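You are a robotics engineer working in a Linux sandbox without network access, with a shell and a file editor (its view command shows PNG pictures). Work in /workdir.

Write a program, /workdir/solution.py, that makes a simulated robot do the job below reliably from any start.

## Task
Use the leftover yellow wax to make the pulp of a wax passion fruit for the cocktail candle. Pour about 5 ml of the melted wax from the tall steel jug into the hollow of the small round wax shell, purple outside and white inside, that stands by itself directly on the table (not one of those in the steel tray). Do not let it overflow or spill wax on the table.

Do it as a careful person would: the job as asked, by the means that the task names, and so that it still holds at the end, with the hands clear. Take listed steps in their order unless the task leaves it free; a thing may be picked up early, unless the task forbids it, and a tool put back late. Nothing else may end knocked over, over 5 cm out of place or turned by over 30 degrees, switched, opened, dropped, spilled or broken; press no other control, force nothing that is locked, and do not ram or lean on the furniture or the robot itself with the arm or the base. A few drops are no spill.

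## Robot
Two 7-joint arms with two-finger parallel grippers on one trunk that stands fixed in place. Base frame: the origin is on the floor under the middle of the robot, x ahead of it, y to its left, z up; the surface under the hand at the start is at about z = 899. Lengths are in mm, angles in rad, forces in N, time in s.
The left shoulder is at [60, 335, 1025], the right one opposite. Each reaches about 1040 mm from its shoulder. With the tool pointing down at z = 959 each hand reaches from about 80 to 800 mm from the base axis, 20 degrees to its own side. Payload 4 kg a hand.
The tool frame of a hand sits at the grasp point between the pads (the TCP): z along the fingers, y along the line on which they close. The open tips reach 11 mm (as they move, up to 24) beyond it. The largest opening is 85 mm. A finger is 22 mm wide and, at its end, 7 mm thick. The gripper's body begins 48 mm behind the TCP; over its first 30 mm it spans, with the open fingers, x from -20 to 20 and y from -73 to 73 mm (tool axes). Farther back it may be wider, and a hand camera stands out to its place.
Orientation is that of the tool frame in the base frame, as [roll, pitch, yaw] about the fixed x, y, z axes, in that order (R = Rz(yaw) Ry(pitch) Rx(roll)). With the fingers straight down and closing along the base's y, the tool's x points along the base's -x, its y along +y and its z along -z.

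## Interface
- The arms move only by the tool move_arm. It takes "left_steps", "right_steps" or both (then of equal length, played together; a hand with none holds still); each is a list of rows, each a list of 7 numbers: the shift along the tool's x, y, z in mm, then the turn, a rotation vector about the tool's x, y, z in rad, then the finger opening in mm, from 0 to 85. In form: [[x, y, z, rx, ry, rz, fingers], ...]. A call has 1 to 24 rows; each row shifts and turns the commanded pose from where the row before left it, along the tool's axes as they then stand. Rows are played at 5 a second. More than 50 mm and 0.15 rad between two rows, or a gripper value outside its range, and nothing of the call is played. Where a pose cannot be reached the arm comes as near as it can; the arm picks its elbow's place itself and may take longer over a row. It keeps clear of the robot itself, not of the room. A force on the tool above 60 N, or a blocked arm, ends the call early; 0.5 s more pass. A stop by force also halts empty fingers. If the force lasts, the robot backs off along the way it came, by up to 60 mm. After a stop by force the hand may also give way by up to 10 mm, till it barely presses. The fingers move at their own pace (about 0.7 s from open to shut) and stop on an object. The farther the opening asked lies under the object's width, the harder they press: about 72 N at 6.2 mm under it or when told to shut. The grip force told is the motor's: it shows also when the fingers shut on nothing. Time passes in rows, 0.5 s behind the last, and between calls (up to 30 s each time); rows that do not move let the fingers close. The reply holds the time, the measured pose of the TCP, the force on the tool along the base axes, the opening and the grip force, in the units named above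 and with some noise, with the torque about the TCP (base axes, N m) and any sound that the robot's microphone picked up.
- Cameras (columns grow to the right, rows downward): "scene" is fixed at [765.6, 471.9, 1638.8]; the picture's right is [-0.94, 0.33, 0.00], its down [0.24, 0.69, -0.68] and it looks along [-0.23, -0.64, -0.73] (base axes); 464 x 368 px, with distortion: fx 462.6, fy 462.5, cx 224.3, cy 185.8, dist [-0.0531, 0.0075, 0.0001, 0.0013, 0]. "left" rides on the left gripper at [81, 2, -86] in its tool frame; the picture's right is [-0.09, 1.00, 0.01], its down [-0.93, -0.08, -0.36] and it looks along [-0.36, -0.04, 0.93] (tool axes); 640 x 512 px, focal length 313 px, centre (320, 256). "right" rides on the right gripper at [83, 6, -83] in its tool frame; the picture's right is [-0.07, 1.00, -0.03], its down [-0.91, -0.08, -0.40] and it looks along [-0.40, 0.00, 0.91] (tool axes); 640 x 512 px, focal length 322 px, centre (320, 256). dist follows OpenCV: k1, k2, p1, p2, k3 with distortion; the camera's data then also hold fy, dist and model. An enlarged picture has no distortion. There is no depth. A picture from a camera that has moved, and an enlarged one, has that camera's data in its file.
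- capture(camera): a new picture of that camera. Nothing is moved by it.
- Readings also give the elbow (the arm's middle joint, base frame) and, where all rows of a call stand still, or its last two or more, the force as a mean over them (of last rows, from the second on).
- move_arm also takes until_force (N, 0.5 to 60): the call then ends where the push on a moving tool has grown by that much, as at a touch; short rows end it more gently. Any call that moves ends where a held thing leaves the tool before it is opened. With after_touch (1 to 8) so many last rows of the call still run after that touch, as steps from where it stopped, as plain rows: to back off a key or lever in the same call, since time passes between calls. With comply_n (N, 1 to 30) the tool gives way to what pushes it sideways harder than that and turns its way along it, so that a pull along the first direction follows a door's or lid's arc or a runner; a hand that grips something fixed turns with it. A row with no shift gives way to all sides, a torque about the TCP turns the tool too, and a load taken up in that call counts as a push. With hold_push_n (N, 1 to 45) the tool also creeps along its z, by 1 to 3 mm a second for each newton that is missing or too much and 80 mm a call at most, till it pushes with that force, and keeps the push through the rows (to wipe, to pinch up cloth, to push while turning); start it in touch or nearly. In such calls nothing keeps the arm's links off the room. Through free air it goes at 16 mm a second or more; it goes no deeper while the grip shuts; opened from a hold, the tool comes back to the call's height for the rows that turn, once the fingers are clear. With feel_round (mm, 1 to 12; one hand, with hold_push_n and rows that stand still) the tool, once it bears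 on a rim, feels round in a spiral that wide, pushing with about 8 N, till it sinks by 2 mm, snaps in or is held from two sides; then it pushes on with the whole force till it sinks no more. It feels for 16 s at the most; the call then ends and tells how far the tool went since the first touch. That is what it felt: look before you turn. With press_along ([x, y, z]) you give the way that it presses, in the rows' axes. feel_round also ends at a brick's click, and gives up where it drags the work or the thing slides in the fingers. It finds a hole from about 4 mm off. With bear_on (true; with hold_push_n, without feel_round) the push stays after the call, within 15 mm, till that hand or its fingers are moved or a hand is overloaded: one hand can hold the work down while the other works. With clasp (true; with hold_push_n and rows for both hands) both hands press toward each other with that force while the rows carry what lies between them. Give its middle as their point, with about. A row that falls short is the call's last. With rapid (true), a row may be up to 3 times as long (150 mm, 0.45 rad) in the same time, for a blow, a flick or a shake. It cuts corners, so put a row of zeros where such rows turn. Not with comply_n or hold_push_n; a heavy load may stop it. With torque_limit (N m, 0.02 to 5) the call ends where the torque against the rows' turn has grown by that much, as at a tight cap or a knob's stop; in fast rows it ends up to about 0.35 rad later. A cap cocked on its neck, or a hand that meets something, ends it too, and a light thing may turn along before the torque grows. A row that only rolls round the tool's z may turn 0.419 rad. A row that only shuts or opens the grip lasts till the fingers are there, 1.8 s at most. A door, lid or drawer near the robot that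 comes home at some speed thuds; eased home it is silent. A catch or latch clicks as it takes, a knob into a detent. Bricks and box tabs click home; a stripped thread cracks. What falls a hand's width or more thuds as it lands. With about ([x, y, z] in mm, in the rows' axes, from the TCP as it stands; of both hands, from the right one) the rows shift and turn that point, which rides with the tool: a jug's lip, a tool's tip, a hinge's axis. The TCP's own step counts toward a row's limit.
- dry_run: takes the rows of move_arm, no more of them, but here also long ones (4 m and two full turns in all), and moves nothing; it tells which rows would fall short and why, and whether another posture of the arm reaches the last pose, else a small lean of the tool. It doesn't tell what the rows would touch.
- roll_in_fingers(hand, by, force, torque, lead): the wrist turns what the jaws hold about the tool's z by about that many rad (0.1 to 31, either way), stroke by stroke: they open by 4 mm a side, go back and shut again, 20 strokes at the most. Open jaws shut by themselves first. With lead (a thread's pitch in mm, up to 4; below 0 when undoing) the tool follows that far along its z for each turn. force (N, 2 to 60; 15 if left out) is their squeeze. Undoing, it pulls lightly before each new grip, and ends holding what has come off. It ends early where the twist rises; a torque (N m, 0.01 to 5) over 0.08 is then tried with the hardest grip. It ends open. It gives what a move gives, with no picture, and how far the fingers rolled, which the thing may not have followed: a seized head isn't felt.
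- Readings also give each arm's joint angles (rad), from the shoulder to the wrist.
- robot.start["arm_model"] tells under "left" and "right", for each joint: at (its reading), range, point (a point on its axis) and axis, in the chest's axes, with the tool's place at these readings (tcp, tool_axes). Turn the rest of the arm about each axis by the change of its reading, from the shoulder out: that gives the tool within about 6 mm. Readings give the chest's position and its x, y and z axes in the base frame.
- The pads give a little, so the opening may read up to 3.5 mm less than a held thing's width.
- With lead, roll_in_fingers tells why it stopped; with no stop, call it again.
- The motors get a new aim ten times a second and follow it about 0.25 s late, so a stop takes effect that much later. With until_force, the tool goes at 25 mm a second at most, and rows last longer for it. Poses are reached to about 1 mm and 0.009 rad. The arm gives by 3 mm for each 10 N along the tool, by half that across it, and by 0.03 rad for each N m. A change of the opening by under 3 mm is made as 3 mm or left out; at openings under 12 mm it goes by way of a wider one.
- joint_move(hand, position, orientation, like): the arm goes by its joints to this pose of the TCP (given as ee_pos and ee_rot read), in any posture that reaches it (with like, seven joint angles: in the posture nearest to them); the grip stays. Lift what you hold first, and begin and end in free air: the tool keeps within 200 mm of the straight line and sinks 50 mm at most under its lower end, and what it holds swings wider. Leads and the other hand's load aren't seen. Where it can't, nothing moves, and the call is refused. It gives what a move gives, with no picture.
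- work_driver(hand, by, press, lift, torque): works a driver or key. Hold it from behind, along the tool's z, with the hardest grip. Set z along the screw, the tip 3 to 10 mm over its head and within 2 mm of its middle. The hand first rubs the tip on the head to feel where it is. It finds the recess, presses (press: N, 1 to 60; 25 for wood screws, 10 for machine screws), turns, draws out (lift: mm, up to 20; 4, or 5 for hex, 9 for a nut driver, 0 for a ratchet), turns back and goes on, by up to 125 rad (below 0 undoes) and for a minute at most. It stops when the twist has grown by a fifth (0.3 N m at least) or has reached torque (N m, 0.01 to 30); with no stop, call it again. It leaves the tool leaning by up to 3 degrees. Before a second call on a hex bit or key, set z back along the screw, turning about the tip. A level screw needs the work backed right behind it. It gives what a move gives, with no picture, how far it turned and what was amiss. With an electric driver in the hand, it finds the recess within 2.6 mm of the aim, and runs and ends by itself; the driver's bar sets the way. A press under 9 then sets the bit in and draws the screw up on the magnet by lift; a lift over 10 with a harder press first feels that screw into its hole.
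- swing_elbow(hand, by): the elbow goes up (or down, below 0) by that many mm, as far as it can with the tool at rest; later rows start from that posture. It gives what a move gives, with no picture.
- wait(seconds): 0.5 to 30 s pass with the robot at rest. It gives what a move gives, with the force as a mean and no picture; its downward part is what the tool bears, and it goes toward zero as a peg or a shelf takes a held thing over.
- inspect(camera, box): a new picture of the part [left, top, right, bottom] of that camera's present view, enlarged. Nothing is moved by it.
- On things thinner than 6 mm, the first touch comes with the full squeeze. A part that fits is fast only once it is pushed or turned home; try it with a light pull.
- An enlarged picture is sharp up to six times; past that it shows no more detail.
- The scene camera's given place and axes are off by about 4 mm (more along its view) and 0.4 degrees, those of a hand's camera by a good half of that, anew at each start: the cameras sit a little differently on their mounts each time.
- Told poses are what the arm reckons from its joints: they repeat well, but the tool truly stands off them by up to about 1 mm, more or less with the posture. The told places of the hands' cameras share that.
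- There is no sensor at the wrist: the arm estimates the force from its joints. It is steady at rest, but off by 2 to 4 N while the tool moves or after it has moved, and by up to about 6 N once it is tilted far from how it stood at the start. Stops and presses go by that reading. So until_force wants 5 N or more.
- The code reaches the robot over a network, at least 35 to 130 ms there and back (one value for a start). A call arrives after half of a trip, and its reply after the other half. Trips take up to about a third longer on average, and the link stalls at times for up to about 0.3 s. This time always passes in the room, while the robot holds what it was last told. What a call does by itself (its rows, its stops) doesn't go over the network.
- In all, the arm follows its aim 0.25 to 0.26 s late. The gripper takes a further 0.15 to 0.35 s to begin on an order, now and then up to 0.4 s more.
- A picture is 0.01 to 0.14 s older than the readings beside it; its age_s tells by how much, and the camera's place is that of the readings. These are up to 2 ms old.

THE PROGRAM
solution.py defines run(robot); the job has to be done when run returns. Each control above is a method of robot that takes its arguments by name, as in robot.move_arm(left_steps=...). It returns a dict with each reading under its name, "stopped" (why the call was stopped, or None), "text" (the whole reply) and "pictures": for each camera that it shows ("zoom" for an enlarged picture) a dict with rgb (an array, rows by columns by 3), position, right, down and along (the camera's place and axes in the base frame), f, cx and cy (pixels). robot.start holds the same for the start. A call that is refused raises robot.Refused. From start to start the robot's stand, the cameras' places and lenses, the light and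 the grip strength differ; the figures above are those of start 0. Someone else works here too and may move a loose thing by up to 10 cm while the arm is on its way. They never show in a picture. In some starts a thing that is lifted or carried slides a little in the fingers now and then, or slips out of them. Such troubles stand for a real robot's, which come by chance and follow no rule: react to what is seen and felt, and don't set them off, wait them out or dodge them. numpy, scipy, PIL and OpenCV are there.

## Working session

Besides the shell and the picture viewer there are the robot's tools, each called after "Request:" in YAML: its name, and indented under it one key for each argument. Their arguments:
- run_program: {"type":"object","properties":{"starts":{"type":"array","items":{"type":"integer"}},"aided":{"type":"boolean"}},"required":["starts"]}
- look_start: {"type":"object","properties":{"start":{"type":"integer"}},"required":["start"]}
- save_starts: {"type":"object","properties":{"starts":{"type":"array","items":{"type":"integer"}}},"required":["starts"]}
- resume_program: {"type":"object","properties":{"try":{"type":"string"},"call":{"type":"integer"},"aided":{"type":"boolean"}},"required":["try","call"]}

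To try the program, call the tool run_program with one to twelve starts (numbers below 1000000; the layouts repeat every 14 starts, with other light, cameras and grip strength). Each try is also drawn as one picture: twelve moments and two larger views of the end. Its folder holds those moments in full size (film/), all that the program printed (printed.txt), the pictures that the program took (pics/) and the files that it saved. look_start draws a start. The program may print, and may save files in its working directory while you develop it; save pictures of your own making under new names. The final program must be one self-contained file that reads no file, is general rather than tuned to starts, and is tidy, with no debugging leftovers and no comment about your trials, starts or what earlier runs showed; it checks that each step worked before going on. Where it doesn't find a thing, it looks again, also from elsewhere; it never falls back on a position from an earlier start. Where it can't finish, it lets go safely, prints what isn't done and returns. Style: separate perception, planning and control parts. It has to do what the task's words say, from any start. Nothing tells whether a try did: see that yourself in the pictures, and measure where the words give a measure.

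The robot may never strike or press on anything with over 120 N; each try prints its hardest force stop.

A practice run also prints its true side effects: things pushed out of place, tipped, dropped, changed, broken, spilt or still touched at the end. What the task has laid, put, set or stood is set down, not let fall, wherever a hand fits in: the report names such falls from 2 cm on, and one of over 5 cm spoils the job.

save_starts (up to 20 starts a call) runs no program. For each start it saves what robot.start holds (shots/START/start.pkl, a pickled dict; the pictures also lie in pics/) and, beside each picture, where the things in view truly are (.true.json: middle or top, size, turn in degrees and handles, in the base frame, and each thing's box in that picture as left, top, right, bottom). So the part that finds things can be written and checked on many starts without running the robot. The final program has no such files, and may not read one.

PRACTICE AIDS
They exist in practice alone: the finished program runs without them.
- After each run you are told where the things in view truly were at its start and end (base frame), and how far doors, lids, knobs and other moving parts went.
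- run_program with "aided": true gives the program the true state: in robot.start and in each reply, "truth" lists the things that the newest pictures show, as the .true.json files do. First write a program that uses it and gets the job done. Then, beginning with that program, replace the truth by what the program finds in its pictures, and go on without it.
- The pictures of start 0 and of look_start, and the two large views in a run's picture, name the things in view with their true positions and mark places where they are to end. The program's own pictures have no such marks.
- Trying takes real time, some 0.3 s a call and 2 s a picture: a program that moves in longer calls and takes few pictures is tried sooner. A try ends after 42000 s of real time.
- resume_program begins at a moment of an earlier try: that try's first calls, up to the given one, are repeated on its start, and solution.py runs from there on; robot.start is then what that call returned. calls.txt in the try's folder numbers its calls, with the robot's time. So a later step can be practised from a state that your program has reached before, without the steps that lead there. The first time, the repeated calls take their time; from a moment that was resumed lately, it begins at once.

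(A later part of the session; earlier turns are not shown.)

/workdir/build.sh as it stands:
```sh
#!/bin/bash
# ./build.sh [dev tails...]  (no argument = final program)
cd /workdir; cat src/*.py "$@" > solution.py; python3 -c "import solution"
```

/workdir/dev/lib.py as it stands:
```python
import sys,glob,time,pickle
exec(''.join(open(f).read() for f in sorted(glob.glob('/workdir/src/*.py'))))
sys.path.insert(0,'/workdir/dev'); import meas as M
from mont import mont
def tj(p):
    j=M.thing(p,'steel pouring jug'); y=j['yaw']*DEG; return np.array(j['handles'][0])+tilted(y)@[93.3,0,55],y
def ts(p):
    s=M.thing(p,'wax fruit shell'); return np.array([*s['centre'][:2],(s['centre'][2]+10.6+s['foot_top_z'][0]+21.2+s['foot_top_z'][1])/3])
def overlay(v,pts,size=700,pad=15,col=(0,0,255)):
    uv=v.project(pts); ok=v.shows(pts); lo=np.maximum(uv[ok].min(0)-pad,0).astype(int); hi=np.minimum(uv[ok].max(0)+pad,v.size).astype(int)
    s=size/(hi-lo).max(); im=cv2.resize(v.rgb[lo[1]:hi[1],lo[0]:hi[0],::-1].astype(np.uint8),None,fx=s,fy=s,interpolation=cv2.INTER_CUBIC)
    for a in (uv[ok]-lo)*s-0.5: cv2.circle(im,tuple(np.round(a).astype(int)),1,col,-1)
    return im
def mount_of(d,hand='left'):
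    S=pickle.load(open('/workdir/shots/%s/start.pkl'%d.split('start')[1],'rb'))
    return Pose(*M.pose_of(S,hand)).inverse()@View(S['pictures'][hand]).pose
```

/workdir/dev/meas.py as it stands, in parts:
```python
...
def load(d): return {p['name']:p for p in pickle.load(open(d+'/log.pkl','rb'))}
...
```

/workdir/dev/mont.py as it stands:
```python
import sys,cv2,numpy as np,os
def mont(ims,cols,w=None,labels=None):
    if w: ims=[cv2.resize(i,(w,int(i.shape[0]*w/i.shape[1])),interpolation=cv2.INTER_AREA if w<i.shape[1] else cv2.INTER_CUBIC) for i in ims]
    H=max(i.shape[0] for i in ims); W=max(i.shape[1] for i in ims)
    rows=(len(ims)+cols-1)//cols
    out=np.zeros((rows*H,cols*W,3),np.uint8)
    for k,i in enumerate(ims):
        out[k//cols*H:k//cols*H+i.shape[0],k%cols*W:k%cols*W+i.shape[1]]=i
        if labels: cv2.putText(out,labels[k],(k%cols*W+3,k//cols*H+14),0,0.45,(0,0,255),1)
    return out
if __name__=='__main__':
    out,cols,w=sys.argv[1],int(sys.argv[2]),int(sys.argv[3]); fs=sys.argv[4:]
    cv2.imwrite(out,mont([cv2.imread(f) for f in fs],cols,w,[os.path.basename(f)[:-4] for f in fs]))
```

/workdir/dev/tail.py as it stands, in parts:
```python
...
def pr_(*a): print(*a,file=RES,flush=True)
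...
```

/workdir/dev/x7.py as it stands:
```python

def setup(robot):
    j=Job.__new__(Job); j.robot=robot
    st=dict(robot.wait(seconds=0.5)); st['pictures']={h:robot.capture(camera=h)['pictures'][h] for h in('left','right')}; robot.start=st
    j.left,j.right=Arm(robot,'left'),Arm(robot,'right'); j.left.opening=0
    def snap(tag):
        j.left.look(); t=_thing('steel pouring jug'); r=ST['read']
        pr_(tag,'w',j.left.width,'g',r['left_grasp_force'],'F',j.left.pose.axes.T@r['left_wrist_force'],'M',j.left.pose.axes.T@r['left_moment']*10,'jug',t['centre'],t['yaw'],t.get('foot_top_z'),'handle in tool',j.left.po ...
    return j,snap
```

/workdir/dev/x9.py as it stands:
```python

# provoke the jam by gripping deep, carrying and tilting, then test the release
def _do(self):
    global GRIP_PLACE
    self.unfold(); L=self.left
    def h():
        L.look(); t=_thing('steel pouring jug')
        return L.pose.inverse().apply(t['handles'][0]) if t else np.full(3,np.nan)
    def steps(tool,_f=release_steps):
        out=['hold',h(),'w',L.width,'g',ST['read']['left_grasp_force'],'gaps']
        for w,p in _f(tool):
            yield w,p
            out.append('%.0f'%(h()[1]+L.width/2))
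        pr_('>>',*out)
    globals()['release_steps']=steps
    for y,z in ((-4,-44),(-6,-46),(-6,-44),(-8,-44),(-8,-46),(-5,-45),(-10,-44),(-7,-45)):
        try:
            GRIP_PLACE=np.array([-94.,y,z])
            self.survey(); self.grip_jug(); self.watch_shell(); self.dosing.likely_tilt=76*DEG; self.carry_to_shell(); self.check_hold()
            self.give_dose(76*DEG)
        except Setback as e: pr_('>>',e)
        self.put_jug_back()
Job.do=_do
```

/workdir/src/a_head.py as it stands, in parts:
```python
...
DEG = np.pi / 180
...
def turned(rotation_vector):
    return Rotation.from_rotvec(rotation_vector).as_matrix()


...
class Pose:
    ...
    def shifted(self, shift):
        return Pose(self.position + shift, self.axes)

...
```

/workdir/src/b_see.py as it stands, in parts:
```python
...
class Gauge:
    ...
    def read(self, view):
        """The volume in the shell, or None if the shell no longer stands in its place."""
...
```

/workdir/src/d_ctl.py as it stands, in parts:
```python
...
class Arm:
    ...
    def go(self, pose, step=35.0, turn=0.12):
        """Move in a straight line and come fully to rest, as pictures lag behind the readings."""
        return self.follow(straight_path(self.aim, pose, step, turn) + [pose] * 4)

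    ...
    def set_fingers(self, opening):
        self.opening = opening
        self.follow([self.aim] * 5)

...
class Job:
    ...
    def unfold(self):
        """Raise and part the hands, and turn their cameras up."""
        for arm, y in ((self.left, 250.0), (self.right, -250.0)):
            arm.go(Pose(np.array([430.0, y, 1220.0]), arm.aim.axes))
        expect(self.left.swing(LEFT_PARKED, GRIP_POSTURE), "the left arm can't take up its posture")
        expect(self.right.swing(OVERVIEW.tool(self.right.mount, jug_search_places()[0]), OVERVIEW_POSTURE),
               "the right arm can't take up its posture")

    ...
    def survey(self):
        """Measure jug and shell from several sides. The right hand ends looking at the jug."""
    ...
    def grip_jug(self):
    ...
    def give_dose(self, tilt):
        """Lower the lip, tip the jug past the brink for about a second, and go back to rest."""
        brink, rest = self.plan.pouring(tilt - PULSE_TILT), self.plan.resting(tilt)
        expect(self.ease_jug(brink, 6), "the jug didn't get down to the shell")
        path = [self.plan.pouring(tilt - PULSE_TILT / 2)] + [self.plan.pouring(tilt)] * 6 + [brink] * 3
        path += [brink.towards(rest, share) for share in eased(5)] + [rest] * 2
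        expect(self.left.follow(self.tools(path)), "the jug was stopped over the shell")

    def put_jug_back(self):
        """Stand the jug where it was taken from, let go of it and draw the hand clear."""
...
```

```bash
cd /workdir && for d in runs/032*; do echo $d; grep -h -e '^>>' $d/res.txt | cut -c1-140; done
```

```text
runs/032_start200
>> hold [-11.1  -1.3  -4.6] w 2.3 g 78.2 gaps -0 -0 0 1 0 1 1 1
>> the jug has been moved
>> the jug isn't to be seen
>> the jug isn't to be seen
>> the jug isn't to be seen
>> the jug isn't to be seen
>> the jug isn't to be seen
>> the jug isn't to be seen
runs/032_start202
>> hold [-10.9  -0.  -13. ] w 2.3 g 69.0 gaps 8 9 8 8 8 8 8 11
>> hold [-10.8  -0.1  -7.1] w 2.3 g 69.1 gaps 0 2 2 6 5 8 7 10
>> hold [-11.    0.5 -13.3] w 2.3 g 69.2 gaps 9 9 9 9 9 9 8 12
>> hold [-10.8  -0.3 -13.9] w 2.3 g 68.6 gaps 0 1 1 2 2 3 5 7
>> hold [-11.2  -0.3 -14.5] w 2.3 g 69.1 gaps 0 1 1 2 2 3 3 6
>> hold [-8.4  0.3 -4.8] w 2.7 g 68.9 gaps 11 11 11 11 11 12 11 14
>> hold [-10.9   0.3 -17.6] w 3.4 g 68.2 gaps 7 8 7 7 8 8 8 10
>> hold [-10.6   0.2  -8.3] w 2.3 g 69.7 gaps 10 11 10 11 10 11 10 13
runs/032_start204
>> hold [-12.   -0.8  -5. ] w 2.8 g 81.8 gaps 9 9 9 9 8 9 9 11
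>> hold [-10.5  -0.7  -5.5] w 2.8 g 81.1 gaps 9 9 9 9 9 9 9 12
>> hold [-12.   -1.2 -11.7] w 2.5 g 80.8 gaps 6 7 6 7 7 7 7 9
>> hold [-11.   -1.4 -19.8] w 3.1 g 80.7 gaps 7 8 8 8 8 8 8 11
>> hold [-10.2  -0.5  -7.3] w 2.5 g 81.0 gaps 10 10 9 9 9 9 10 12
>> hold [-9.1 -0.3 -5. ] w 2.8 g 81.8 gaps 9 10 10 10 10 10 10 13
>> hold [-10.1  -0.9  -9.2] w 2.5 g 80.9 gaps 8 9 9 10 9 9 9 13
>> hold [-13.8  -2.1  -5.9] w 3.7 g 83.1 gaps 8 10 9 10 9 10 9 12
runs/032_start205
>> hold [-11.4  -0.3  -3.8] w 2.8 g 15.4 gaps 11 11 11 11 11 11 11 14
>> hold [-10.2  -0.2  -4.6] w 3.1 g 15.4 gaps 11 11 11 11 11 11 11 13
>> hold [-11.8   0.   -5.9] w 3.1 g 15.5 gaps 11 11 11 11 11 11 11 14
>> hold [-13.6   0.4  -7.2] w 3.5 g 16.1 gaps 11 11 12 12 12 12 11 14
>> hold [-10.5  -0.6  -7.3] w 2.8 g 15.3 gaps 11 12 11 12 12 12 11 14
>> hold [-11.5  -0.5  -4. ] w 2.8 g 16.1 gaps 12 12 12 12 12 12 12 14
>> hold [-12.6   0.9  -8.4] w 3.1 g 16.2 gaps 11 11 11 11 11 11 10 14
>> hold [-11.4   0.4  -5. ] w 2.8 g 15.1 gaps 11 11 11 11 12 11 11 14
```

```bash
cd /workdir; cat > dev/t20.py <<'EOF'
from lib import *
out=[]
for d in sorted(glob.glob('/workdir/runs/0[12]*')):
    try: L=pickle.load(open(d+'/log.pkl','rb')); H=[p for p in L if 'check_hold' in p['name']][0]
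    except Exception: continue
    out.append('%s:%s/%.0f'%(d.split('start')[1],H['read']['left_gripper_width'],H['read']['left_grasp_force']))
print(*out)
L=pickle.load(open('/workdir/runs/032_start200/log.pkl','rb'))
k=[i for i,p in enumerate(L) if 'jug_is_at' in p['name']][0]
cv2.imwrite('/workdir/view/a.png',mont([L[i]['rgb'][:,:,::-1].copy() for i in (k-8,k-1,k)],3,480))
EOF
cd dev && python3 t20.py; sed -n '28,62p' ../runs/032_start200/calls.txt | tr '\n' ';'
```

```text
20:3.2/28 24:3.3/19 20:2.8/28 12:3.2/29 4:2.7/55 12:2.7/29 4:2.7/55 12:2.7/29 11:2.9/32 13:2.9/72 7:2.9/75 9:2.9/22 42:2.9/34 43:2.7/54 44:2.8/77 45:2.8/78 19:3.2/18 21:2.7/70 27:2.8/85 42:2.9/34 43:2.7/53 44:2.8/78 46:2.8/28 47:2.8/34 48:2.8/28
28 64.4 s move_arm;29 67.3 s move_arm;30 67.4 s capture;31 69.2 s move_arm;32 73.2 s move_arm;33 74.8 s move_arm;34 80.1 s move_arm;35 82.8 s move_arm;36 82.9 s capture;37 84.8 s move_arm;38 84.8 s capture;39 86.7 s move_arm;40 86.8 s capture;41 88.7 s move_arm;42 88.8 s capture;43 90.3 s move_arm;44 90.4 s capture;45 91.9 s move_arm;46 92.0 s capture;47 93.5 s move_arm;48 93.5 s capture;49 95.1 s move_arm;50 95.2 s capture;51 96.7 s move_arm;52 96.8 s capture;53 98.3 s move_arm;54 98.3 s capture;55 99.9 s move_arm;56 100.0 s capture;57 102.5 s move_arm;58 105.0 s move_arm;59 105.1 s inspect;60 107.7 s move_arm;61 111.1 s move_arm;62 114.0 s move_arm;
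```

View /workdir/view/a.png

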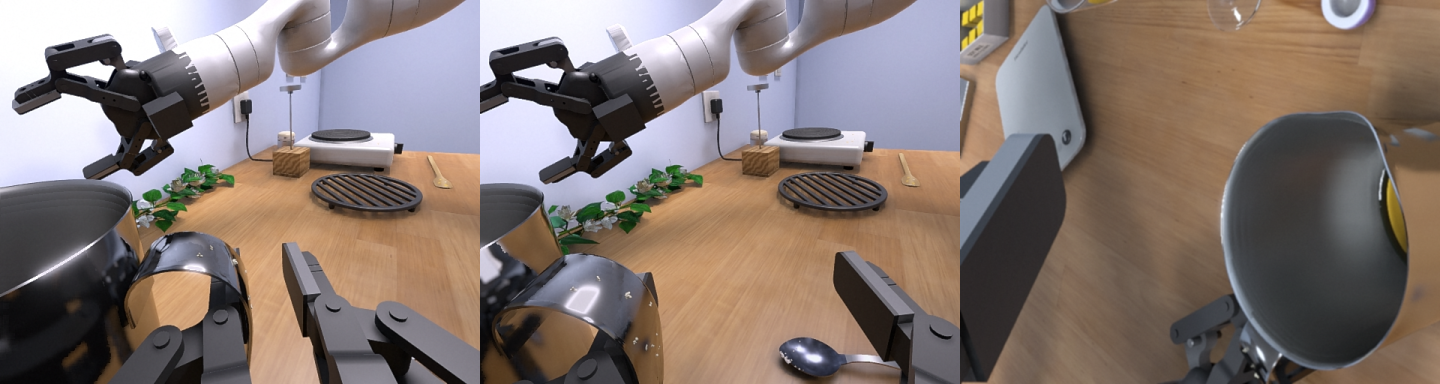

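```bash
cd /workdir && cat > dev/x10.py <<'EOF'

def _do(self):
    self.unfold(); L=self.left
    self.survey(); self.grip_jug()
    for o in (0,0.1,0.3,0.6,1.0,1.5,2.0,2.5,3.0):
        L.set_fingers(14); L.set_fingers(o); a=(L.width,ST['read']['left_grasp_force']); L.set_fingers(o)
        pr_('>>',o,a,L.width,ST['read']['left_grasp_force'])
    self.put_jug_back()
Job.do=_do
EOF
./build.sh dev/tail.py dev/x10.py
```

```text
(no output)
```

Request:
run_program:
  starts: [200,205]
  aided: true

```text
start 200: the program ran to its end; ended at 126 s after 63 calls; force stops 0; side effects: none; picture: runs/033_start200/film.png
truly, at the start (base frame, mm): steel pouring jug middle [666.0, -97.0, 985.0], turned 29.0 degrees; wax fruit shell middle [783.0, -7.0, 918.0], turned -94.0 degrees; waxy teaspoon middle [513.0, -222.0, 913.0], turned 16.0 degrees
truly, at the end (base frame, mm): steel pouring jug middle [665.0, -97.0, 985.0], turned 29.0 degrees; wax fruit shell middle [783.0, -7.0, 918.0], turned -94.0 degrees; cardboard wick holder middle [797.0, 134.0, 1073.0], turned -112.0 degrees; waxy teaspoon middle [513.0, -222.0, 913.0], turned 16.0 degrees; kitchen scale tare button middle [623.0, 364.0, 926.0], slid to -0.0 (shut 0.0, open 2.0); garland stem middle [902.0, -195.0, 932.0], turned to 0.1 degrees (shut 0.0, open 70.0); garland stem middle [897.0, -273.0, 937.0], turned to -0.0 degrees (shut 0.0, open 70.0); garland stem middle [911.0, -124.0, 937.0], turned to -0.0 degrees (shut 0.0, open 70.0); cocktail glass candle middle [794.0, 134.0, 1010.0], turned -112.0 degrees; garland stem middle [882.0, -339.0, 932.0], turned to 0.6 degrees (shut 0.0, open 70.0); silk flower garland middle [905.0, -48.0, 932.0], turned -94.0 degrees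; kitchen scale middle [650.0, 463.0, 916.0], turned -48.0 degrees; garland stem middle [888.0, -426.0, 939.0], turned to -0.0 degrees (shut 0.0, open 70.0); garland stem middle [919.0, 30.0, 936.0], turned to 0.0 degrees (shut 0.0, open 70.0)
truly, parts that move: kitchen scale tare button slides from 0 (shut) to 2 (open) mm: -0 at the start, -0 to -0 on the way, -0 at the end; garland stem turns from 0 (shut) to 70 (open) degrees: -0 at the start, -0 to -0 on the way, -0 at the end; garland stem turns from 0 (shut) to 70 (open) degrees: 0.1 at the start, 0.1 to 0.1 on the way, 0.1 at the end; garland stem turns from 0 (shut) to 70 (open) degrees: 0 at the start, 0 to 0 on the way, 0 at the end; garland stem turns from 0 (shut) to 70 (open) degrees: -0 at the start, -0 to -0 on the way, -0 at the end; garland stem turns from 0 (shut) to 70 (open) degrees: 0.4 at the start, 0.4 to 0.4 on the way, 0.4 at the end; garland stem turns from 0 (shut) to 70 (open) degrees: 0.6 at the start, 0.6 to 0.6 on the way, 0.6 at the end; garland stem turns from 0 (shut) to 70 (open) degrees: 0 at the start, 0 to 0 on the way, 0 at the end
Poured about 0.0 ml of wax into the shell and put the jug back.

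start 205: the program ran to its end; ended at 132 s after 65 calls; force stops 0; side effects: none; picture: runs/033_start205/film.png
truly, at the start (base frame, mm): steel pouring jug middle [689.0, -66.0, 976.0], turned 25.0 degrees; wax fruit shell middle [778.0, 11.0, 909.0], turned -108.0 degrees; waxy teaspoon middle [620.0, -216.0, 906.0], turned -5.0 degrees
truly, at the end (base frame, mm): steel pouring jug middle [688.0, -66.0, 976.0], turned 25.0 degrees; wax fruit shell middle [778.0, 11.0, 909.0], turned -108.0 degrees; waxy teaspoon middle [620.0, -216.0, 906.0], turned -5.0 degrees; garland stem middle [909.0, -178.0, 925.0], turned to 0.2 degrees (shut 0.0, open 70.0); garland stem middle [918.0, -104.0, 931.0], turned to 0.0 degrees (shut 0.0, open 70.0); garland stem middle [905.0, -261.0, 930.0], turned to 0.0 degrees (shut 0.0, open 70.0); silk flower garland middle [912.0, -24.0, 925.0], turned -94.0 degrees; garland stem middle [889.0, -329.0, 925.0], turned to 0.6 degrees (shut 0.0, open 70.0); cardboard wick holder middle [867.0, 145.0, 1065.0], turned -63.0 degrees; cocktail glass candle middle [866.0, 143.0, 1001.0], turned -63.0 degrees; garland stem middle [926.0, 58.0, 928.0], turned to 0.0 degrees (shut 0.0, open 70.0); garland stem middle [896.0, -421.0, 932.0], turned to 0.0 degrees (shut 0.0, open 70.0); kitchen scale middle [580.0, 506.0, 908.0], turned -85.0 degrees; garland stem middle [924.0, 146.0, 926.0], turned to 0.5 degrees (shut 0.0, open 70.0)
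truly, parts that move: kitchen scale tare button slides from 0 (shut) to 2 (open) mm: -0 at the start, -0 to -0 on the way, -0 at the end; garland stem turns from 0 (shut) to 70 (open) degrees: 0 at the start, 0 to 0 on the way, 0 at the end; garland stem turns from 0 (shut) to 70 (open) degrees: 0.2 at the start, 0.2 to 0.2 on the way, 0.2 at the end; garland stem turns from 0 (shut) to 70 (open) degrees: 0 at the start, 0 to 0 on the way, 0 at the end; garland stem turns from 0 (shut) to 70 (open) degrees: 0 at the start, 0 to 0 on the way, 0 at the end; garland stem turns from 0 (shut) to 70 (open) degrees: 0.5 at the start, 0.5 to 0.5 on the way, 0.5 at the end; garland stem turns from 0 (shut) to 70 (open) degrees: 0.6 at the start, 0.6 to 0.6 on the way, 0.6 at the end; garland stem turns from 0 (shut) to 70 (open) degrees: 0 at the start, 0 to 0 on the way, 0 at the end
Poured about 0.0 ml of wax into the shell and put the jug back.
```

```bash
cd /workdir && for d in runs/033*; do echo $d; grep -h -e '^>>' $d/res.txt | cut -c1-140; done
```

```text
runs/033_start200
>> 0 (2.9, 78.3) 2.9 78.5
>> 0.1 (2.9, 78.5) 2.9 77.8
>> 0.3 (2.9, 78.2) 2.9 78.4
>> 0.6 (2.9, 78.4) 2.9 78.3
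>> 1.0 (2.9, 78.4) 2.9 78.2
>> 1.5 (2.9, 78.2) 2.9 78.7
>> 2.0 (2.9, 28.4) 2.9 28.3
>> 2.5 (2.9, 29.1) 2.9 28.4
>> 3.0 (4.1, 0.1) 4.1 0.1
runs/033_start205
>> 0 (2.8, 15.5) 2.8 15.0
>> 0.1 (2.8, 15.6) 2.8 15.4
>> 0.3 (2.8, 15.6) 2.8 15.4
>> 0.6 (2.8, 15.4) 2.8 15.0
>> 1.0 (2.8, 15.0) 2.8 15.2
>> 1.5 (2.8, 14.8) 2.8 15.1
>> 2.0 (2.8, 3.7) 2.8 3.9
>> 2.5 (2.8, 3.9) 2.8 3.4
>> 3.0 (3.8, 0.1) 3.8 0.1
```

```bash
cd /workdir; cat > dev/x11.py <<'EOF'

_sf=Arm.set_fingers
Arm.set_fingers=lambda s,o:_sf(s,2.0 if o==0 else o)
Job.holding=lambda s: s.left.opening<=2 and 1.2<s.left.width<10
EOF
./build.sh dev/tail.py dev/x9.py dev/x11.py
```

```text
(no output)
```

Request:
run_program:
  starts: [200,202]
  aided: true

```text
start 200: the program ran to its end; ended at 242 s after 142 calls; force stops 0; side effects: pot tipped; pot is still touched; picture: runs/034_start200/film.png
truly, at the start (base frame, mm): steel pouring jug middle [666.0, -97.0, 985.0], turned 29.0 degrees; wax fruit shell middle [783.0, -7.0, 918.0], turned -94.0 degrees; waxy teaspoon middle [513.0, -222.0, 913.0], turned 16.0 degrees
truly, at the end (base frame, mm): steel pouring jug middle [547.0, 244.0, 1130.0], turned 29.0 degrees; wax fruit shell middle [783.0, -7.0, 918.0], turned -94.0 degrees; kitchen scale tare button middle [623.0, 364.0, 926.0], slid to -0.0 (shut 0.0, open 2.0); dial thermometer middle [738.0, -650.0, 1014.0], turned -97.0 degrees; cardboard wick holder middle [838.0, 120.0, 1073.0], turned -103.0 degrees; trivet middle [570.0, -545.0, 916.0], turned -54.0 degrees; waxy teaspoon middle [513.0, -222.0, 913.0], turned 16.0 degrees; cocktail glass candle middle [837.0, 120.0, 1010.0], turned -103.0 degrees; kitchen scale middle [650.0, 463.0, 916.0], turned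 -48.0 degrees; thermometer stand middle [736.0, -651.0, 937.0], turned -97.0 degrees; garland stem middle [888.0, -426.0, 939.0], turned to -0.0 degrees (shut 0.0, open 70.0); garland stem middle [882.0, -339.0, 932.0], turned to 0.6 degrees (shut 0.0, open 70.0)
truly, parts that move: kitchen scale tare button slides from 0 (shut) to 2 (open) mm: -0 at the start, -0 to -0 on the way, -0 at the end; garland stem turns from 0 (shut) to 70 (open) degrees: -0 at the start, -0 to -0 on the way, -0 at the end; garland stem turns from 0 (shut) to 70 (open) degrees: 0.1 at the start, 0.1 to 0.1 on the way, 0.1 at the end; garland stem turns from 0 (shut) to 70 (open) degrees: 0 at the start, 0 to 0 on the way, 0 at the end; garland stem turns from 0 (shut) to 70 (open) degrees: -0 at the start, -0 to -0 on the way, -0 at the end; garland stem turns from 0 (shut) to 70 (open) degrees: 0.4 at the start, 0.4 to 0.4 on the way, 0.4 at the end; garland stem turns from 0 (shut) to 70 (open) degrees: 0.6 at the start, 0.6 to 0.6 on the way, 0.6 at the end; garland stem turns from 0 (shut) to 70 (open) degrees: 0 at the start, 0 to 0 on the way, 0 at the end
Poured about 0.0 ml of wax into the shell and put the jug back.

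start 202: the program ran to its end; ended at 743 s after 476 calls; force stops 0; side effects: none; picture: runs/034_start202/film.png
truly, at the start (base frame, mm): steel pouring jug middle [725.0, -168.0, 968.0], turned 38.0 degrees; wax fruit shell middle [818.0, -89.0, 901.0], turned -78.0 degrees; waxy teaspoon middle [574.0, -309.0, 897.0], turned -53.0 degrees; kitchen scale tare button middle [599.0, 364.0, 910.0], slid to -0.0 (shut 0.0, open 2.0)
truly, at the end (base frame, mm): steel pouring jug middle [729.0, -172.0, 968.0], turned 35.0 degrees; wax fruit shell middle [818.0, -89.0, 901.0], turned -78.0 degrees; garland stem middle [944.0, -268.0, 916.0], turned to 0.1 degrees (shut 0.0, open 70.0); garland stem middle [953.0, -196.0, 922.0], turned to 0.0 degrees (shut 0.0, open 70.0); garland stem middle [939.0, -349.0, 921.0], turned to 0.0 degrees (shut 0.0, open 70.0); waxy teaspoon middle [574.0, -309.0, 897.0], turned -53.0 degrees; cardboard wick holder middle [874.0, 31.0, 1057.0], turned -48.0 degrees; kitchen scale tare button middle [599.0, 364.0, 910.0], slid to -0.0 (shut 0.0, open 2.0); garland stem middle [924.0, -416.0, 916.0], turned to 0.6 degrees (shut 0.0, open 70.0); silk flower garland middle [947.0, -118.0, 916.0], turned -94.0 degrees; cocktail glass candle middle [873.0, 29.0, 993.0], turned -48.0 degrees; garland stem middle [961.0, -38.0, 920.0], turned to 0.0 degrees (shut 0.0, open 70.0); garland stem middle [930.0, -505.0, 923.0], turned to 0.0 degrees (shut 0.0, open 70.0); kitchen scale middle [690.0, 411.0, 899.0], turned -95.0 degrees; garland stem middle [960.0, 47.0, 917.0], turned to 0.4 degrees (shut 0.0, open 70.0); garland stem middle [927.0, -584.0, 916.0], turned to -0.0 degrees (shut 0.0, open 70.0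)
truly, parts that move: kitchen scale tare button slides from 0 (shut) to 2 (open) mm: -0 at the start, -0 to -0 on the way, -0 at the end; garland stem turns from 0 (shut) to 70 (open) degrees: 0 at the start, 0 to 0 on the way, 0 at the end; garland stem turns from 0 (shut) to 70 (open) degrees: 0.1 at the start, 0.1 to 0.1 on the way, 0.1 at the end; garland stem turns from 0 (shut) to 70 (open) degrees: 0 at the start, 0 to 0 on the way, 0 at the end; garland stem turns from 0 (shut) to 70 (open) degrees: 0 at the start, 0 to 0 on the way, 0 at the end; garland stem turns from 0 (shut) to 70 (open) degrees: 0.6 at the start, 0.6 to 0.6 on the way, 0.6 at the end; garland stem turns from 0 (shut) to 70 (open) degrees: 0.4 at the start, 0.4 to 0.4 on the way, 0.4 at the end; garland stem turns from 0 (shut) to 70 (open) degrees: 0 at the start, 0 to 0 on the way, 0 at the end
Poured about 0.0 ml of wax into the shell and put the jug back.
```

```bash
cd /workdir && for d in runs/034*; do echo $d; grep -h -e '^>>' $d/res.txt | cut -c1-140; done
```

```text
runs/034_start200
>> hold [-11.5  -1.4  -9.6] w 2.3 g 77.8 gaps -0 -1 -0 0 -0 1 0 1
>> the jug has been moved
>> the jug isn't to be seen
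>> the jug isn't to be seen
>> the jug isn't to be seen
>> the jug isn't to be seen
>> the jug isn't to be seen
>> the jug isn't to be seen
runs/034_start202
>> hold [-12.9  -1.1  -5. ] w 3.4 g 70.3 gaps 10 10 10 10 10 10 10 13
>> hold [-9.2  0.5 -8.6] w 2.7 g 68.9 gaps 11 12 12 12 11 12 12 15
>> hold [-11.4  -0.3 -19.7] w 3.0 g 68.4 gaps 1 1 4 4 6 6 6 8
>> hold [-10.9  -0.1 -11.1] w 2.3 g 69.2 gaps 1 6 7 6 6 6 6 9
>> hold [-10.7  -0.2 -16.8] w 2.7 g 69.0 gaps 1 1 2 3 3 7 7 11
>> hold [-11.3  -0.2 -18. ] w 3.4 g 69.3 gaps 8 8 8 10 9 9 9 12
>> hold [-12.9   0.4 -13.2] w 3.4 g 41.0 gaps 8 7 7 8 8 8 8 11
>> hold [-10.8   0.4 -18.2] w 3.4 g 68.9 gaps 7 8 8 7 10 10 9 13
```

```bash
cd /workdir; python3 - <<'EOF'
p='dev/x9.py'; s=open(p).read()
s=s.replace("((-4,-44),(-6,-46),(-6,-44),(-8,-44),(-8,-46),(-5,-45),(-10,-44),(-7,-45))","((-6,-54),(-4,-52),(-6,-51),(-4,-50),(-8,-50),(-4,-49),(-8,-49),(-4,-48),(-8,-48),(-5,-47))")
s=s.replace("            self.give_dose(76*DEG)\n","            self.give_dose(76*DEG); pr_('>>',y,z,'sag',Rotation.from_matrix(self.hold.axes@self.tracker.first_seen.axes.T).as_rotvec()/DEG)\n")
s=s.replace("        except Setback as e: pr_('>>',e)\n","        except Setback as e:\n            pr_('>>',e)\n            if 'slip' not in str(e): return\n")
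open(p,'w').write(s)
EOF
./build.sh dev/tail.py dev/x9.py
```

```text
(no output)
```

Request:
run_program:
  starts: [200,202]
  aided: true

```text
start 200: the program ran to its end; ended at 889 s after 574 calls; force stops 0; side effects: none; picture: runs/035_start200/film.png
truly, at the start (base frame, mm): steel pouring jug middle [666.0, -97.0, 985.0], turned 29.0 degrees; wax fruit shell middle [783.0, -7.0, 918.0], turned -94.0 degrees; waxy teaspoon middle [513.0, -222.0, 913.0], turned 16.0 degrees
truly, at the end (base frame, mm): steel pouring jug middle [669.0, -96.0, 985.0], turned 26.0 degrees; wax fruit shell middle [783.0, -7.0, 918.0], turned -94.0 degrees; cardboard wick holder middle [797.0, 134.0, 1073.0], turned -112.0 degrees; kitchen scale tare button middle [623.0, 364.0, 926.0], slid to -0.0 (shut 0.0, open 2.0); waxy teaspoon middle [513.0, -222.0, 913.0], turned 16.0 degrees; garland stem middle [902.0, -195.0, 932.0], turned to 0.1 degrees (shut 0.0, open 70.0); garland stem middle [897.0, -273.0, 937.0], turned to -0.0 degrees (shut 0.0, open 70.0); garland stem middle [911.0, -124.0, 937.0], turned to -0.0 degrees (shut 0.0, open 70.0); cocktail glass candle middle [794.0, 134.0, 1010.0], turned -112.0 degrees; garland stem middle [882.0, -339.0, 932.0], turned to 0.6 degrees (shut 0.0, open 70.0); silk flower garland middle [905.0, -48.0, 932.0], turned -94.0 degrees; kitchen scale middle [650.0, 463.0, 916.0], turned -48.0 degrees; garland stem middle [919.0, 30.0, 936.0], turned to 0.0 degrees (shut 0.0, open 70.0); garland stem middle [888.0, -426.0, 939.0], turned to -0.0 degrees (shut 0.0, open 70.0)
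truly, parts that move: kitchen scale tare button slides from 0 (shut) to 2 (open) mm: -0 at the start, -0 to -0 on the way, -0 at the end; garland stem turns from 0 (shut) to 70 (open) degrees: -0 at the start, -0 to -0 on the way, -0 at the end; garland stem turns from 0 (shut) to 70 (open) degrees: 0.1 at the start, 0.1 to 0.1 on the way, 0.1 at the end; garland stem turns from 0 (shut) to 70 (open) degrees: 0 at the start, 0 to 0 on the way, 0 at the end; garland stem turns from 0 (shut) to 70 (open) degrees: -0 at the start, -0 to -0 on the way, -0 at the end; garland stem turns from 0 (shut) to 70 (open) degrees: 0.4 at the start, 0.4 to 0.4 on the way, 0.4 at the end; garland stem turns from 0 (shut) to 70 (open) degrees: 0.6 at the start, 0.6 to 0.6 on the way, 0.6 at the end; garland stem turns from 0 (shut) to 70 (open) degrees: 0 at the start, 0 to 0 on the way, 0 at the end
Poured about 0.0 ml of wax into the shell and put the jug back.

start 202: the program ran to its end; ended at 908 s after 594 calls; force stops 0; side effects: none; picture: runs/035_start202/film.png
truly, at the start (base frame, mm): steel pouring jug middle [725.0, -168.0, 968.0], turned 38.0 degrees; wax fruit shell middle [818.0, -89.0, 901.0], turned -78.0 degrees; waxy teaspoon middle [574.0, -309.0, 897.0], turned -53.0 degrees; kitchen scale tare button middle [599.0, 364.0, 910.0], slid to -0.0 (shut 0.0, open 2.0)
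truly, at the end (base frame, mm): steel pouring jug middle [725.0, -164.0, 968.0], turned 38.0 degrees; wax fruit shell middle [818.0, -89.0, 901.0], turned -78.0 degrees; garland stem middle [944.0, -268.0, 916.0], turned to 0.1 degrees (shut 0.0, open 70.0); waxy teaspoon middle [574.0, -309.0, 897.0], turned -53.0 degrees; garland stem middle [939.0, -349.0, 921.0], turned to 0.0 degrees (shut 0.0, open 70.0); garland stem middle [953.0, -196.0, 922.0], turned to 0.0 degrees (shut 0.0, open 70.0); kitchen scale tare button middle [599.0, 364.0, 910.0], slid to -0.0 (shut 0.0, open 2.0); cardboard wick holder middle [874.0, 31.0, 1057.0], turned -48.0 degrees; garland stem middle [924.0, -416.0, 916.0], turned to 0.6 degrees (shut 0.0, open 70.0); cocktail glass candle middle [873.0, 29.0, 993.0], turned -48.0 degrees; silk flower garland middle [947.0, -118.0, 916.0], turned -94.0 degrees; kitchen scale middle [690.0, 411.0, 899.0], turned -95.0 degrees; garland stem middle [961.0, -38.0, 920.0], turned to 0.0 degrees (shut 0.0, open 70.0); garland stem middle [930.0, -505.0, 923.0], turned to 0.0 degrees (shut 0.0, open 70.0); garland stem middle [960.0, 47.0, 917.0], turned to 0.4 degrees (shut 0.0, open 70.0); garland stem middle [927.0, -584.0, 916.0], turned to -0.0 degrees (shut 0.0, open 70.0)
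truly, parts that move: kitchen scale tare button slides from 0 (shut) to 2 (open) mm: -0 at the start, -0 to -0 on the way, -0 at the end; garland stem turns from 0 (shut) to 70 (open) degrees: 0 at the start, 0 to 0 on the way, 0 at the end; garland stem turns from 0 (shut) to 70 (open) degrees: 0.1 at the start, 0.1 to 0.1 on the way, 0.1 at the end; garland stem turns from 0 (shut) to 70 (open) degrees: 0 at the start, 0 to 0 on the way, 0 at the end; garland stem turns from 0 (shut) to 70 (open) degrees: 0 at the start, 0 to 0 on the way, 0 at the end; garland stem turns from 0 (shut) to 70 (open) degrees: 0.4 at the start, 0.4 to 0.4 on the way, 0.4 at the end; garland stem turns from 0 (shut) to 70 (open) degrees: 0.6 at the start, 0.6 to 0.6 on the way, 0.6 at the end; garland stem turns from 0 (shut) to 70 (open) degrees: 0 at the start, 0 to 0 on the way, 0 at the end
Poured about 0.0 ml of wax into the shell and put the jug back.
```

```bash
cd /workdir && for d in runs/035*; do echo $d; grep -h -e '^>>' $d/res.txt | cut -c4-140 | paste - -; done
```

```text
runs/035_start200
-6 -54 sag [0.1 3.4 0.4]	hold [ -6.6  -0.6 -13.8] w 2.9 g 78.5 gaps 8 8 8 8 8 8 8 11
-4 -52 sag [-0.   1.4  0.8]	hold [-11.3  -0.8 -12.3] w 2.3 g 78.4 gaps 9 9 9 9 9 9 9 12
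-6 -51 sag [0.  0.  0.2]	hold [-7.9 -0.1 -5.9] w 2.9 g 78.0 gaps 11 11 11 11 11 11 10 14
-4 -50 sag [-0.   0.1 -0.9]	hold [-10.4  -0.7  -3.5] w 2.9 g 78.1 gaps 10 11 11 11 11 11 10 13
-8 -50 sag [0.  0.5 0.5]	hold [-10.2   0.   -7.7] w 2.3 g 78.2 gaps 11 12 11 11 12 12 11 15
-4 -49 sag [-0.   0.1 -0.5]	hold [-10.2  -0.7  -3.9] w 2.9 g 78.2 gaps 10 10 10 11 11 10 10 13
-8 -49 sag [-0.   0.1 -1. ]	hold [-9.3 -0.6 -7.6] w 2.9 g 78.0 gaps 11 10 11 11 11 10 11 13
-4 -48 sag [0.  2.2 4.5]	hold [-14.4  -1.6  -4.1] w 3.5 g 79.5 gaps 8 9 10 10 9 9 9 12
-8 -48 sag [-0.   0.1 -0.7]	hold [-6.6 -0.3 -8.7] w 2.9 g 78.2 gaps 10 11 10 11 10 11 11 13
-5 -47 sag [-0.2  1.9  1.2]	hold [-11.6  -0.7 -18.6] w 3.5 g 77.8 gaps 7 8 8 7 8 8 7 10
runs/035_start202
-6 -54 sag [-0.1  0.6 -0.2]	hold [-6.2  0.6 -7.4] w 2.7 g 69.3 gaps 11 12 11 11 11 11 11 14
-4 -52 sag [-0.   0.6  0.2]	hold [-9.9  0.2 -5.8] w 2.7 g 69.2 gaps 12 12 11 12 12 12 12 15
-6 -51 sag [-0.   0.2  0.5]	hold [-9.6  0.5 -7.6] w 2.3 g 69.5 gaps 11 11 12 12 11 11 11 14
-4 -50 sag [-0.   0.2 -1.2]	hold [-4.6  0.5 -5.1] w 2.7 g 69.2 gaps 10 11 11 11 10 11 10 13
-8 -50 sag [-0.  -0.1 -0.7]	hold [-7.2  0.6 -9.4] w 2.7 g 69.1 gaps 10 10 10 11 10 11 10 13
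-4 -49 sag [-0.   0.7 -0.5]	hold [-5.3  0.7 -4.7] w 2.7 g 69.4 gaps 11 11 11 11 10 12 11 13
-8 -49 sag [ 0.   0.2 -0.9]	hold [-9.3  0.6 -9.1] w 2.3 g 69.5 gaps 10 10 10 11 10 10 10 13
-4 -48 sag [-0.  -0.2 -0.5]	hold [-8.8  0.7 -5.2] w 2.7 g 69.3 gaps 10 11 10 11 11 11 10 13
-8 -48 sag [-0.1 -0.2 -0.7]	hold [-8.9  0.  -7.8] w 2.7 g 69.5 gaps 10 11 11 11 10 11 11 13
-5 -47 sag [-0.   0.  -0.5]	hold [-9.2  0.1 -6.9] w 2.3 g 69.3 gaps 11 11 11 11 11 12 12 14
```

```bash
cd /workdir; cat dev/x1.py | head -30; grep -h '>>' runs/016*/res.txt runs/014*/res.txt | cut -c1-160 | head -20; python3 - <<'EOF'
import re
for d in ('200','202'):
    out=[]
    for l in open('/workdir/runs/035_start%s/res.txt'%d):
        if l.startswith('hold'):
            v=[[float(x) for x in m.replace(',',' ').split()] for m in re.findall(r'\[(.*?)\]',l)]
            if l.startswith('hold None') and out: print(*out); out=[]
            out.append('(%.0f,%.0f %.1f)'%(v[0][1],v[0][2],v[1][1]))
    print(*out); print()
EOF
```

```text
def _pour(self):
    self.check_hold()
    if GRIP_PLACE[2]!=-55: return
    def T(): return _tilt(self)[0]
    for mode in ('lip','roll','roll3'):
        out=[]
        for t in np.arange(75,76,0.07)*DEG:
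            back=(3 if mode=='roll3' else 1.5)*DEG
            brink,rest=self.plan.pouring(t-back),self.plan.resting(t)
            peak=self.tools([self.plan.pouring(t)])[0]
            if mode!='lip':
                bt=peak@Pose(np.zeros(3),turned([0,0,back])); brink=bt@self.hold
            self.ease_jug(brink,6); b=T()
            self.left.follow([self.left.aim.towards(peak,.5)]+[peak]*4); out.append((b+back/DEG-t/DEG,T()-t/DEG))
            self.ease_jug(rest,5)
        out=np.array(out); pr_(mode,'brink',out[:,0].round(2).tolist(),'\n  peak',out[:,1].round(2).tolist(),out.std(0).round(2).tolist())
    pr_('still',[(self.left.follow([self.left.aim]),round(T(),2))[1].item() for k in range(8)])
Job.pour=_pour
def _do(self):
    self.unfold()
    for z,x in((-47,-95),(-51,-94.7),(-55,-94.3),(-59,-94),(-63,-93.6)):
        GRIP_PLACE[:]=x,4,z; pr_('== grip',z)
        self.survey(); self.grip_jug(); self.carry_to_shell(); self.pour(); self.put_jug_back()
Job.do=_do

_ch=Job.check_hold
def _ch2(self):
    r=_ch(self)
(-6,-53 0.9) (-6,-53 2.3) (-14,-50 0.4) (-14,-50 0.8) (-14,-50 0.8)
(-4,-51 0.4) (-3,-45 -0.5) (-3,-45 -0.5) (-10,-46 0.1) (-10,-46 0.1)
(-5,-50 0.2) (-5,-51 1.5) (-5,-48 0.1) (-5,-48 0.1) (-4,-48 0.6)
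(-3,-50 0.3) (-3,-50 1.1) (-3,-50 1.1) (-3,-46 -0.6) (-3,-46 -0.6)
(-7,-50 0.1) (-7,-50 1.0) (-7,-47 -0.5) (-7,-47 -0.5) (-7,-47 -0.5)
(-3,-49 -0.0) (-4,-49 0.3) (-4,-49 0.3) (-4,-46 -0.6) (-4,-46 -0.6)
(-7,-50 0.2) (-7,-50 1.1) (-7,-50 1.1) (-6,-46 -0.1) (-6,-46 -0.1)
(-3,-48 -0.0) (0,-39 6.8) (-4,-43 -4.7) (-4,-43 -4.7) (-4,-43 -4.7)
(-7,-50 0.1) (-7,-49 0.7) (-7,-49 0.7) (-7,-49 0.7) (-7,-50 1.0)
(-4,-48 -0.0) (-4,-48 0.4) (-20,-45 -1.5) (-19,-45 -1.0) (-19,-45 -1.0)

(-6,-53 0.7) (-5,-53 2.4) (-6,-51 1.0) (-6,-51 1.0) (-5,-50 1.4)
(-5,-52 0.7) (-4,-52 2.0) (-5,-49 0.5) (-5,-46 -0.1) (-5,-46 -0.1)
(-6,-50 -0.0) (-6,-51 1.1) (-7,-48 -0.3) (-6,-47 -0.3) (-6,-47 -0.3)
(-5,-51 0.5) (-5,-51 1.8) (-5,-51 1.8) (-5,-51 1.8) (-5,-51 1.8)
(-9,-51 0.2) (-7,-51 1.8) (-9,-52 1.1) (-7,-51 1.9) (-7,-51 1.9)
(-5,-51 0.5) (-4,-51 2.0) (-5,-50 1.0) (-4,-50 1.6) (-4,-50 1.6)
(-8,-51 0.3) (-7,-51 1.6) (-8,-51 1.2) (-7,-47 -0.2) (-7,-47 -0.2)
(-4,-50 0.1) (-3,-51 1.2) (-4,-51 0.6) (-3,-47 0.0) (-3,-47 0.0)
(-8,-51 0.5) (-7,-51 1.8) (-8,-52 1.2) (-6,-47 0.0) (-6,-47 0.0)
(-5,-50 0.0) (-4,-50 1.0) (-5,-51 0.5) (-4,-47 0.1) (-4,-47 0.1)
```

```bash
cd /workdir && cat > dev/x8.py <<'EOF'
def _run(robot):
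    j,snap=setup(robot); L=j.left; L.opening=85; a=L.aim
    snap('start')
    def by(tag,shift,turn):
        L.go(a@Pose(np.array([0,-42,-8.]),np.eye(3))@Pose(np.array(shift,float),turned(np.array(turn)*DEG))@Pose(np.array([0,42,8.]),np.eye(3)),step=4,turn=0.04); snap(tag)
        L.go(a.shifted(-3*a.axes[:,1]),step=4,turn=0.04); snap('  back')
    by('down+roll',[-7,0,0],[0,0,-6])
    by('down+roll',[-12,0,0],[0,0,-6])
    by('pitch',[-5,0,0],[0,8,0])
    by('pitch',[-5,0,0],[0,-8,0])
    by('yaw',[-5,0,0],[12,0,0])
    by('yaw',[-5,0,0],[-12,0,0])
EOF
./build.sh dev/tail.py dev/x7.py dev/x8.py
```

```text
(no output)
```

Request:
resume_program:
  try: "032_start200"
  call: 55
  aided: true

```text
start 200: the program ran to its end; ended at 128 s after 28 calls; force stops 0; side effects: none; picture: runs/036_start200/film.png
truly, at the start (base frame, mm): steel pouring jug middle [666.0, -97.0, 985.0], turned 29.0 degrees; wax fruit shell middle [783.0, -7.0, 918.0], turned -94.0 degrees; waxy teaspoon middle [513.0, -222.0, 913.0], turned 16.0 degrees
truly, at the end (base frame, mm): steel pouring jug middle [673.0, -91.0, 985.0], turned 24.0 degrees; wax fruit shell middle [783.0, -7.0, 918.0], turned -94.0 degrees; waxy teaspoon middle [513.0, -222.0, 913.0], turned 16.0 degrees; garland stem middle [902.0, -195.0, 932.0], turned to 0.1 degrees (shut 0.0, open 70.0); garland stem middle [897.0, -273.0, 937.0], turned to -0.0 degrees (shut 0.0, open 70.0); garland stem middle [911.0, -124.0, 937.0], turned to -0.0 degrees (shut 0.0, open 70.0); garland stem middle [882.0, -339.0, 932.0], turned to 0.6 degrees (shut 0.0, open 70.0); silk flower garland middle [905.0, -48.0, 932.0], turned -94.0 degrees; garland stem middle [888.0, -426.0, 939.0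], turned to -0.0 degrees (shut 0.0, open 70.0); garland stem middle [919.0, 30.0, 936.0], turned to 0.0 degrees (shut 0.0, open 70.0); garland stem middle [884.0, -503.0, 932.0], turned to -0.0 degrees (shut 0.0, open 70.0); cardboard wick holder middle [797.0, 134.0, 1073.0], turned -112.0 degrees; cocktail glass candle middle [794.0, 134.0, 1010.0], turned -112.0 degrees; garland stem middle [918.0, 114.0, 933.0], turned to 0.4 degrees (shut 0.0, open 70.0); trivet middle [570.0, -545.0, 916.0], turned -54.0 degrees; garland stem middle [935.0, 195.0, 932.0], turned to 0.0 degrees (shut 0.0, open 70.0)
truly, parts that move: kitchen scale tare button slides from 0 (shut) to 2 (open) mm: -0 at the start, -0 to -0 on the way, -0 at the end; garland stem turns from 0 (shut) to 70 (open) degrees: -0 at the start, -0 to -0 on the way, -0 at the end; garland stem turns from 0 (shut) to 70 (open) degrees: 0.1 at the start, 0.1 to 0.1 on the way, 0.1 at the end; garland stem turns from 0 (shut) to 70 (open) degrees: 0 at the start, 0 to 0 on the way, 0 at the end; garland stem turns from 0 (shut) to 70 (open) degrees: -0 at the start, -0 to -0 on the way, -0 at the end; garland stem turns from 0 (shut) to 70 (open) degrees: 0.4 at the start, 0.4 to 0.4 on the way, 0.4 at the end; garland stem turns from 0 (shut) to 70 (open) degrees: 0.6 at the start, 0.6 to 0.6 on the way, 0.6 at the end; garland stem turns from 0 (shut) to 70 (open) degrees: 0 at the start, 0 to 0 on the way, 0 at the end
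```

Request:
resume_program:
  try: "034_start200"
  call: 55
  aided: true

```text
start 200: the program ran to its end; ended at 128 s after 28 calls; force stops 0; side effects: none; picture: runs/037_start200/film.png
truly, at the start (base frame, mm): steel pouring jug middle [666.0, -97.0, 985.0], turned 29.0 degrees; wax fruit shell middle [783.0, -7.0, 918.0], turned -94.0 degrees; waxy teaspoon middle [513.0, -222.0, 913.0], turned 16.0 degrees
truly, at the end (base frame, mm): steel pouring jug middle [670.0, -88.0, 985.0], turned 27.0 degrees; wax fruit shell middle [783.0, -7.0, 918.0], turned -94.0 degrees; waxy teaspoon middle [513.0, -222.0, 913.0], turned 16.0 degrees; garland stem middle [902.0, -195.0, 932.0], turned to 0.1 degrees (shut 0.0, open 70.0); garland stem middle [897.0, -273.0, 937.0], turned to -0.0 degrees (shut 0.0, open 70.0); garland stem middle [911.0, -124.0, 937.0], turned to -0.0 degrees (shut 0.0, open 70.0); garland stem middle [882.0, -339.0, 932.0], turned to 0.6 degrees (shut 0.0, open 70.0); silk flower garland middle [905.0, -48.0, 932.0], turned -94.0 degrees; garland stem middle [888.0, -426.0, 939.0], turned to -0.0 degrees (shut 0.0, open 70.0); garland stem middle [919.0, 30.0, 936.0], turned to 0.0 degrees (shut 0.0, open 70.0); garland stem middle [884.0, -503.0, 932.0], turned to -0.0 degrees (shut 0.0, open 70.0); cardboard wick holder middle [797.0, 134.0, 1073.0], turned -112.0 degrees; cocktail glass candle middle [794.0, 134.0, 1010.0], turned -112.0 degrees; garland stem middle [918.0, 114.0, 933.0], turned to 0.4 degrees (shut 0.0, open 70.0); trivet middle [570.0, -545.0, 916.0], turned -54.0 degrees; garland stem middle [935.0, 195.0, 932.0], turned to 0.0 degrees (shut 0.0, open 70.0)
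truly, parts that move: kitchen scale tare button slides from 0 (shut) to 2 (open) mm: -0 at the start, -0 to -0 on the way, -0 at the end; garland stem turns from 0 (shut) to 70 (open) degrees: -0 at the start, -0 to -0 on the way, -0 at the end; garland stem turns from 0 (shut) to 70 (open) degrees: 0.1 at the start, 0.1 to 0.1 on the way, 0.1 at the end; garland stem turns from 0 (shut) to 70 (open) degrees: 0 at the start, 0 to 0 on the way, 0 at the end; garland stem turns from 0 (shut) to 70 (open) degrees: -0 at the start, -0 to -0 on the way, -0 at the end; garland stem turns from 0 (shut) to 70 (open) degrees: 0.4 at the start, 0.4 to 0.4 on the way, 0.4 at the end; garland stem turns from 0 (shut) to 70 (open) degrees: 0.6 at the start, 0.6 to 0.6 on the way, 0.6 at the end; garland stem turns from 0 (shut) to 70 (open) degrees: 0 at the start, 0 to 0 on the way, 0 at the end
```

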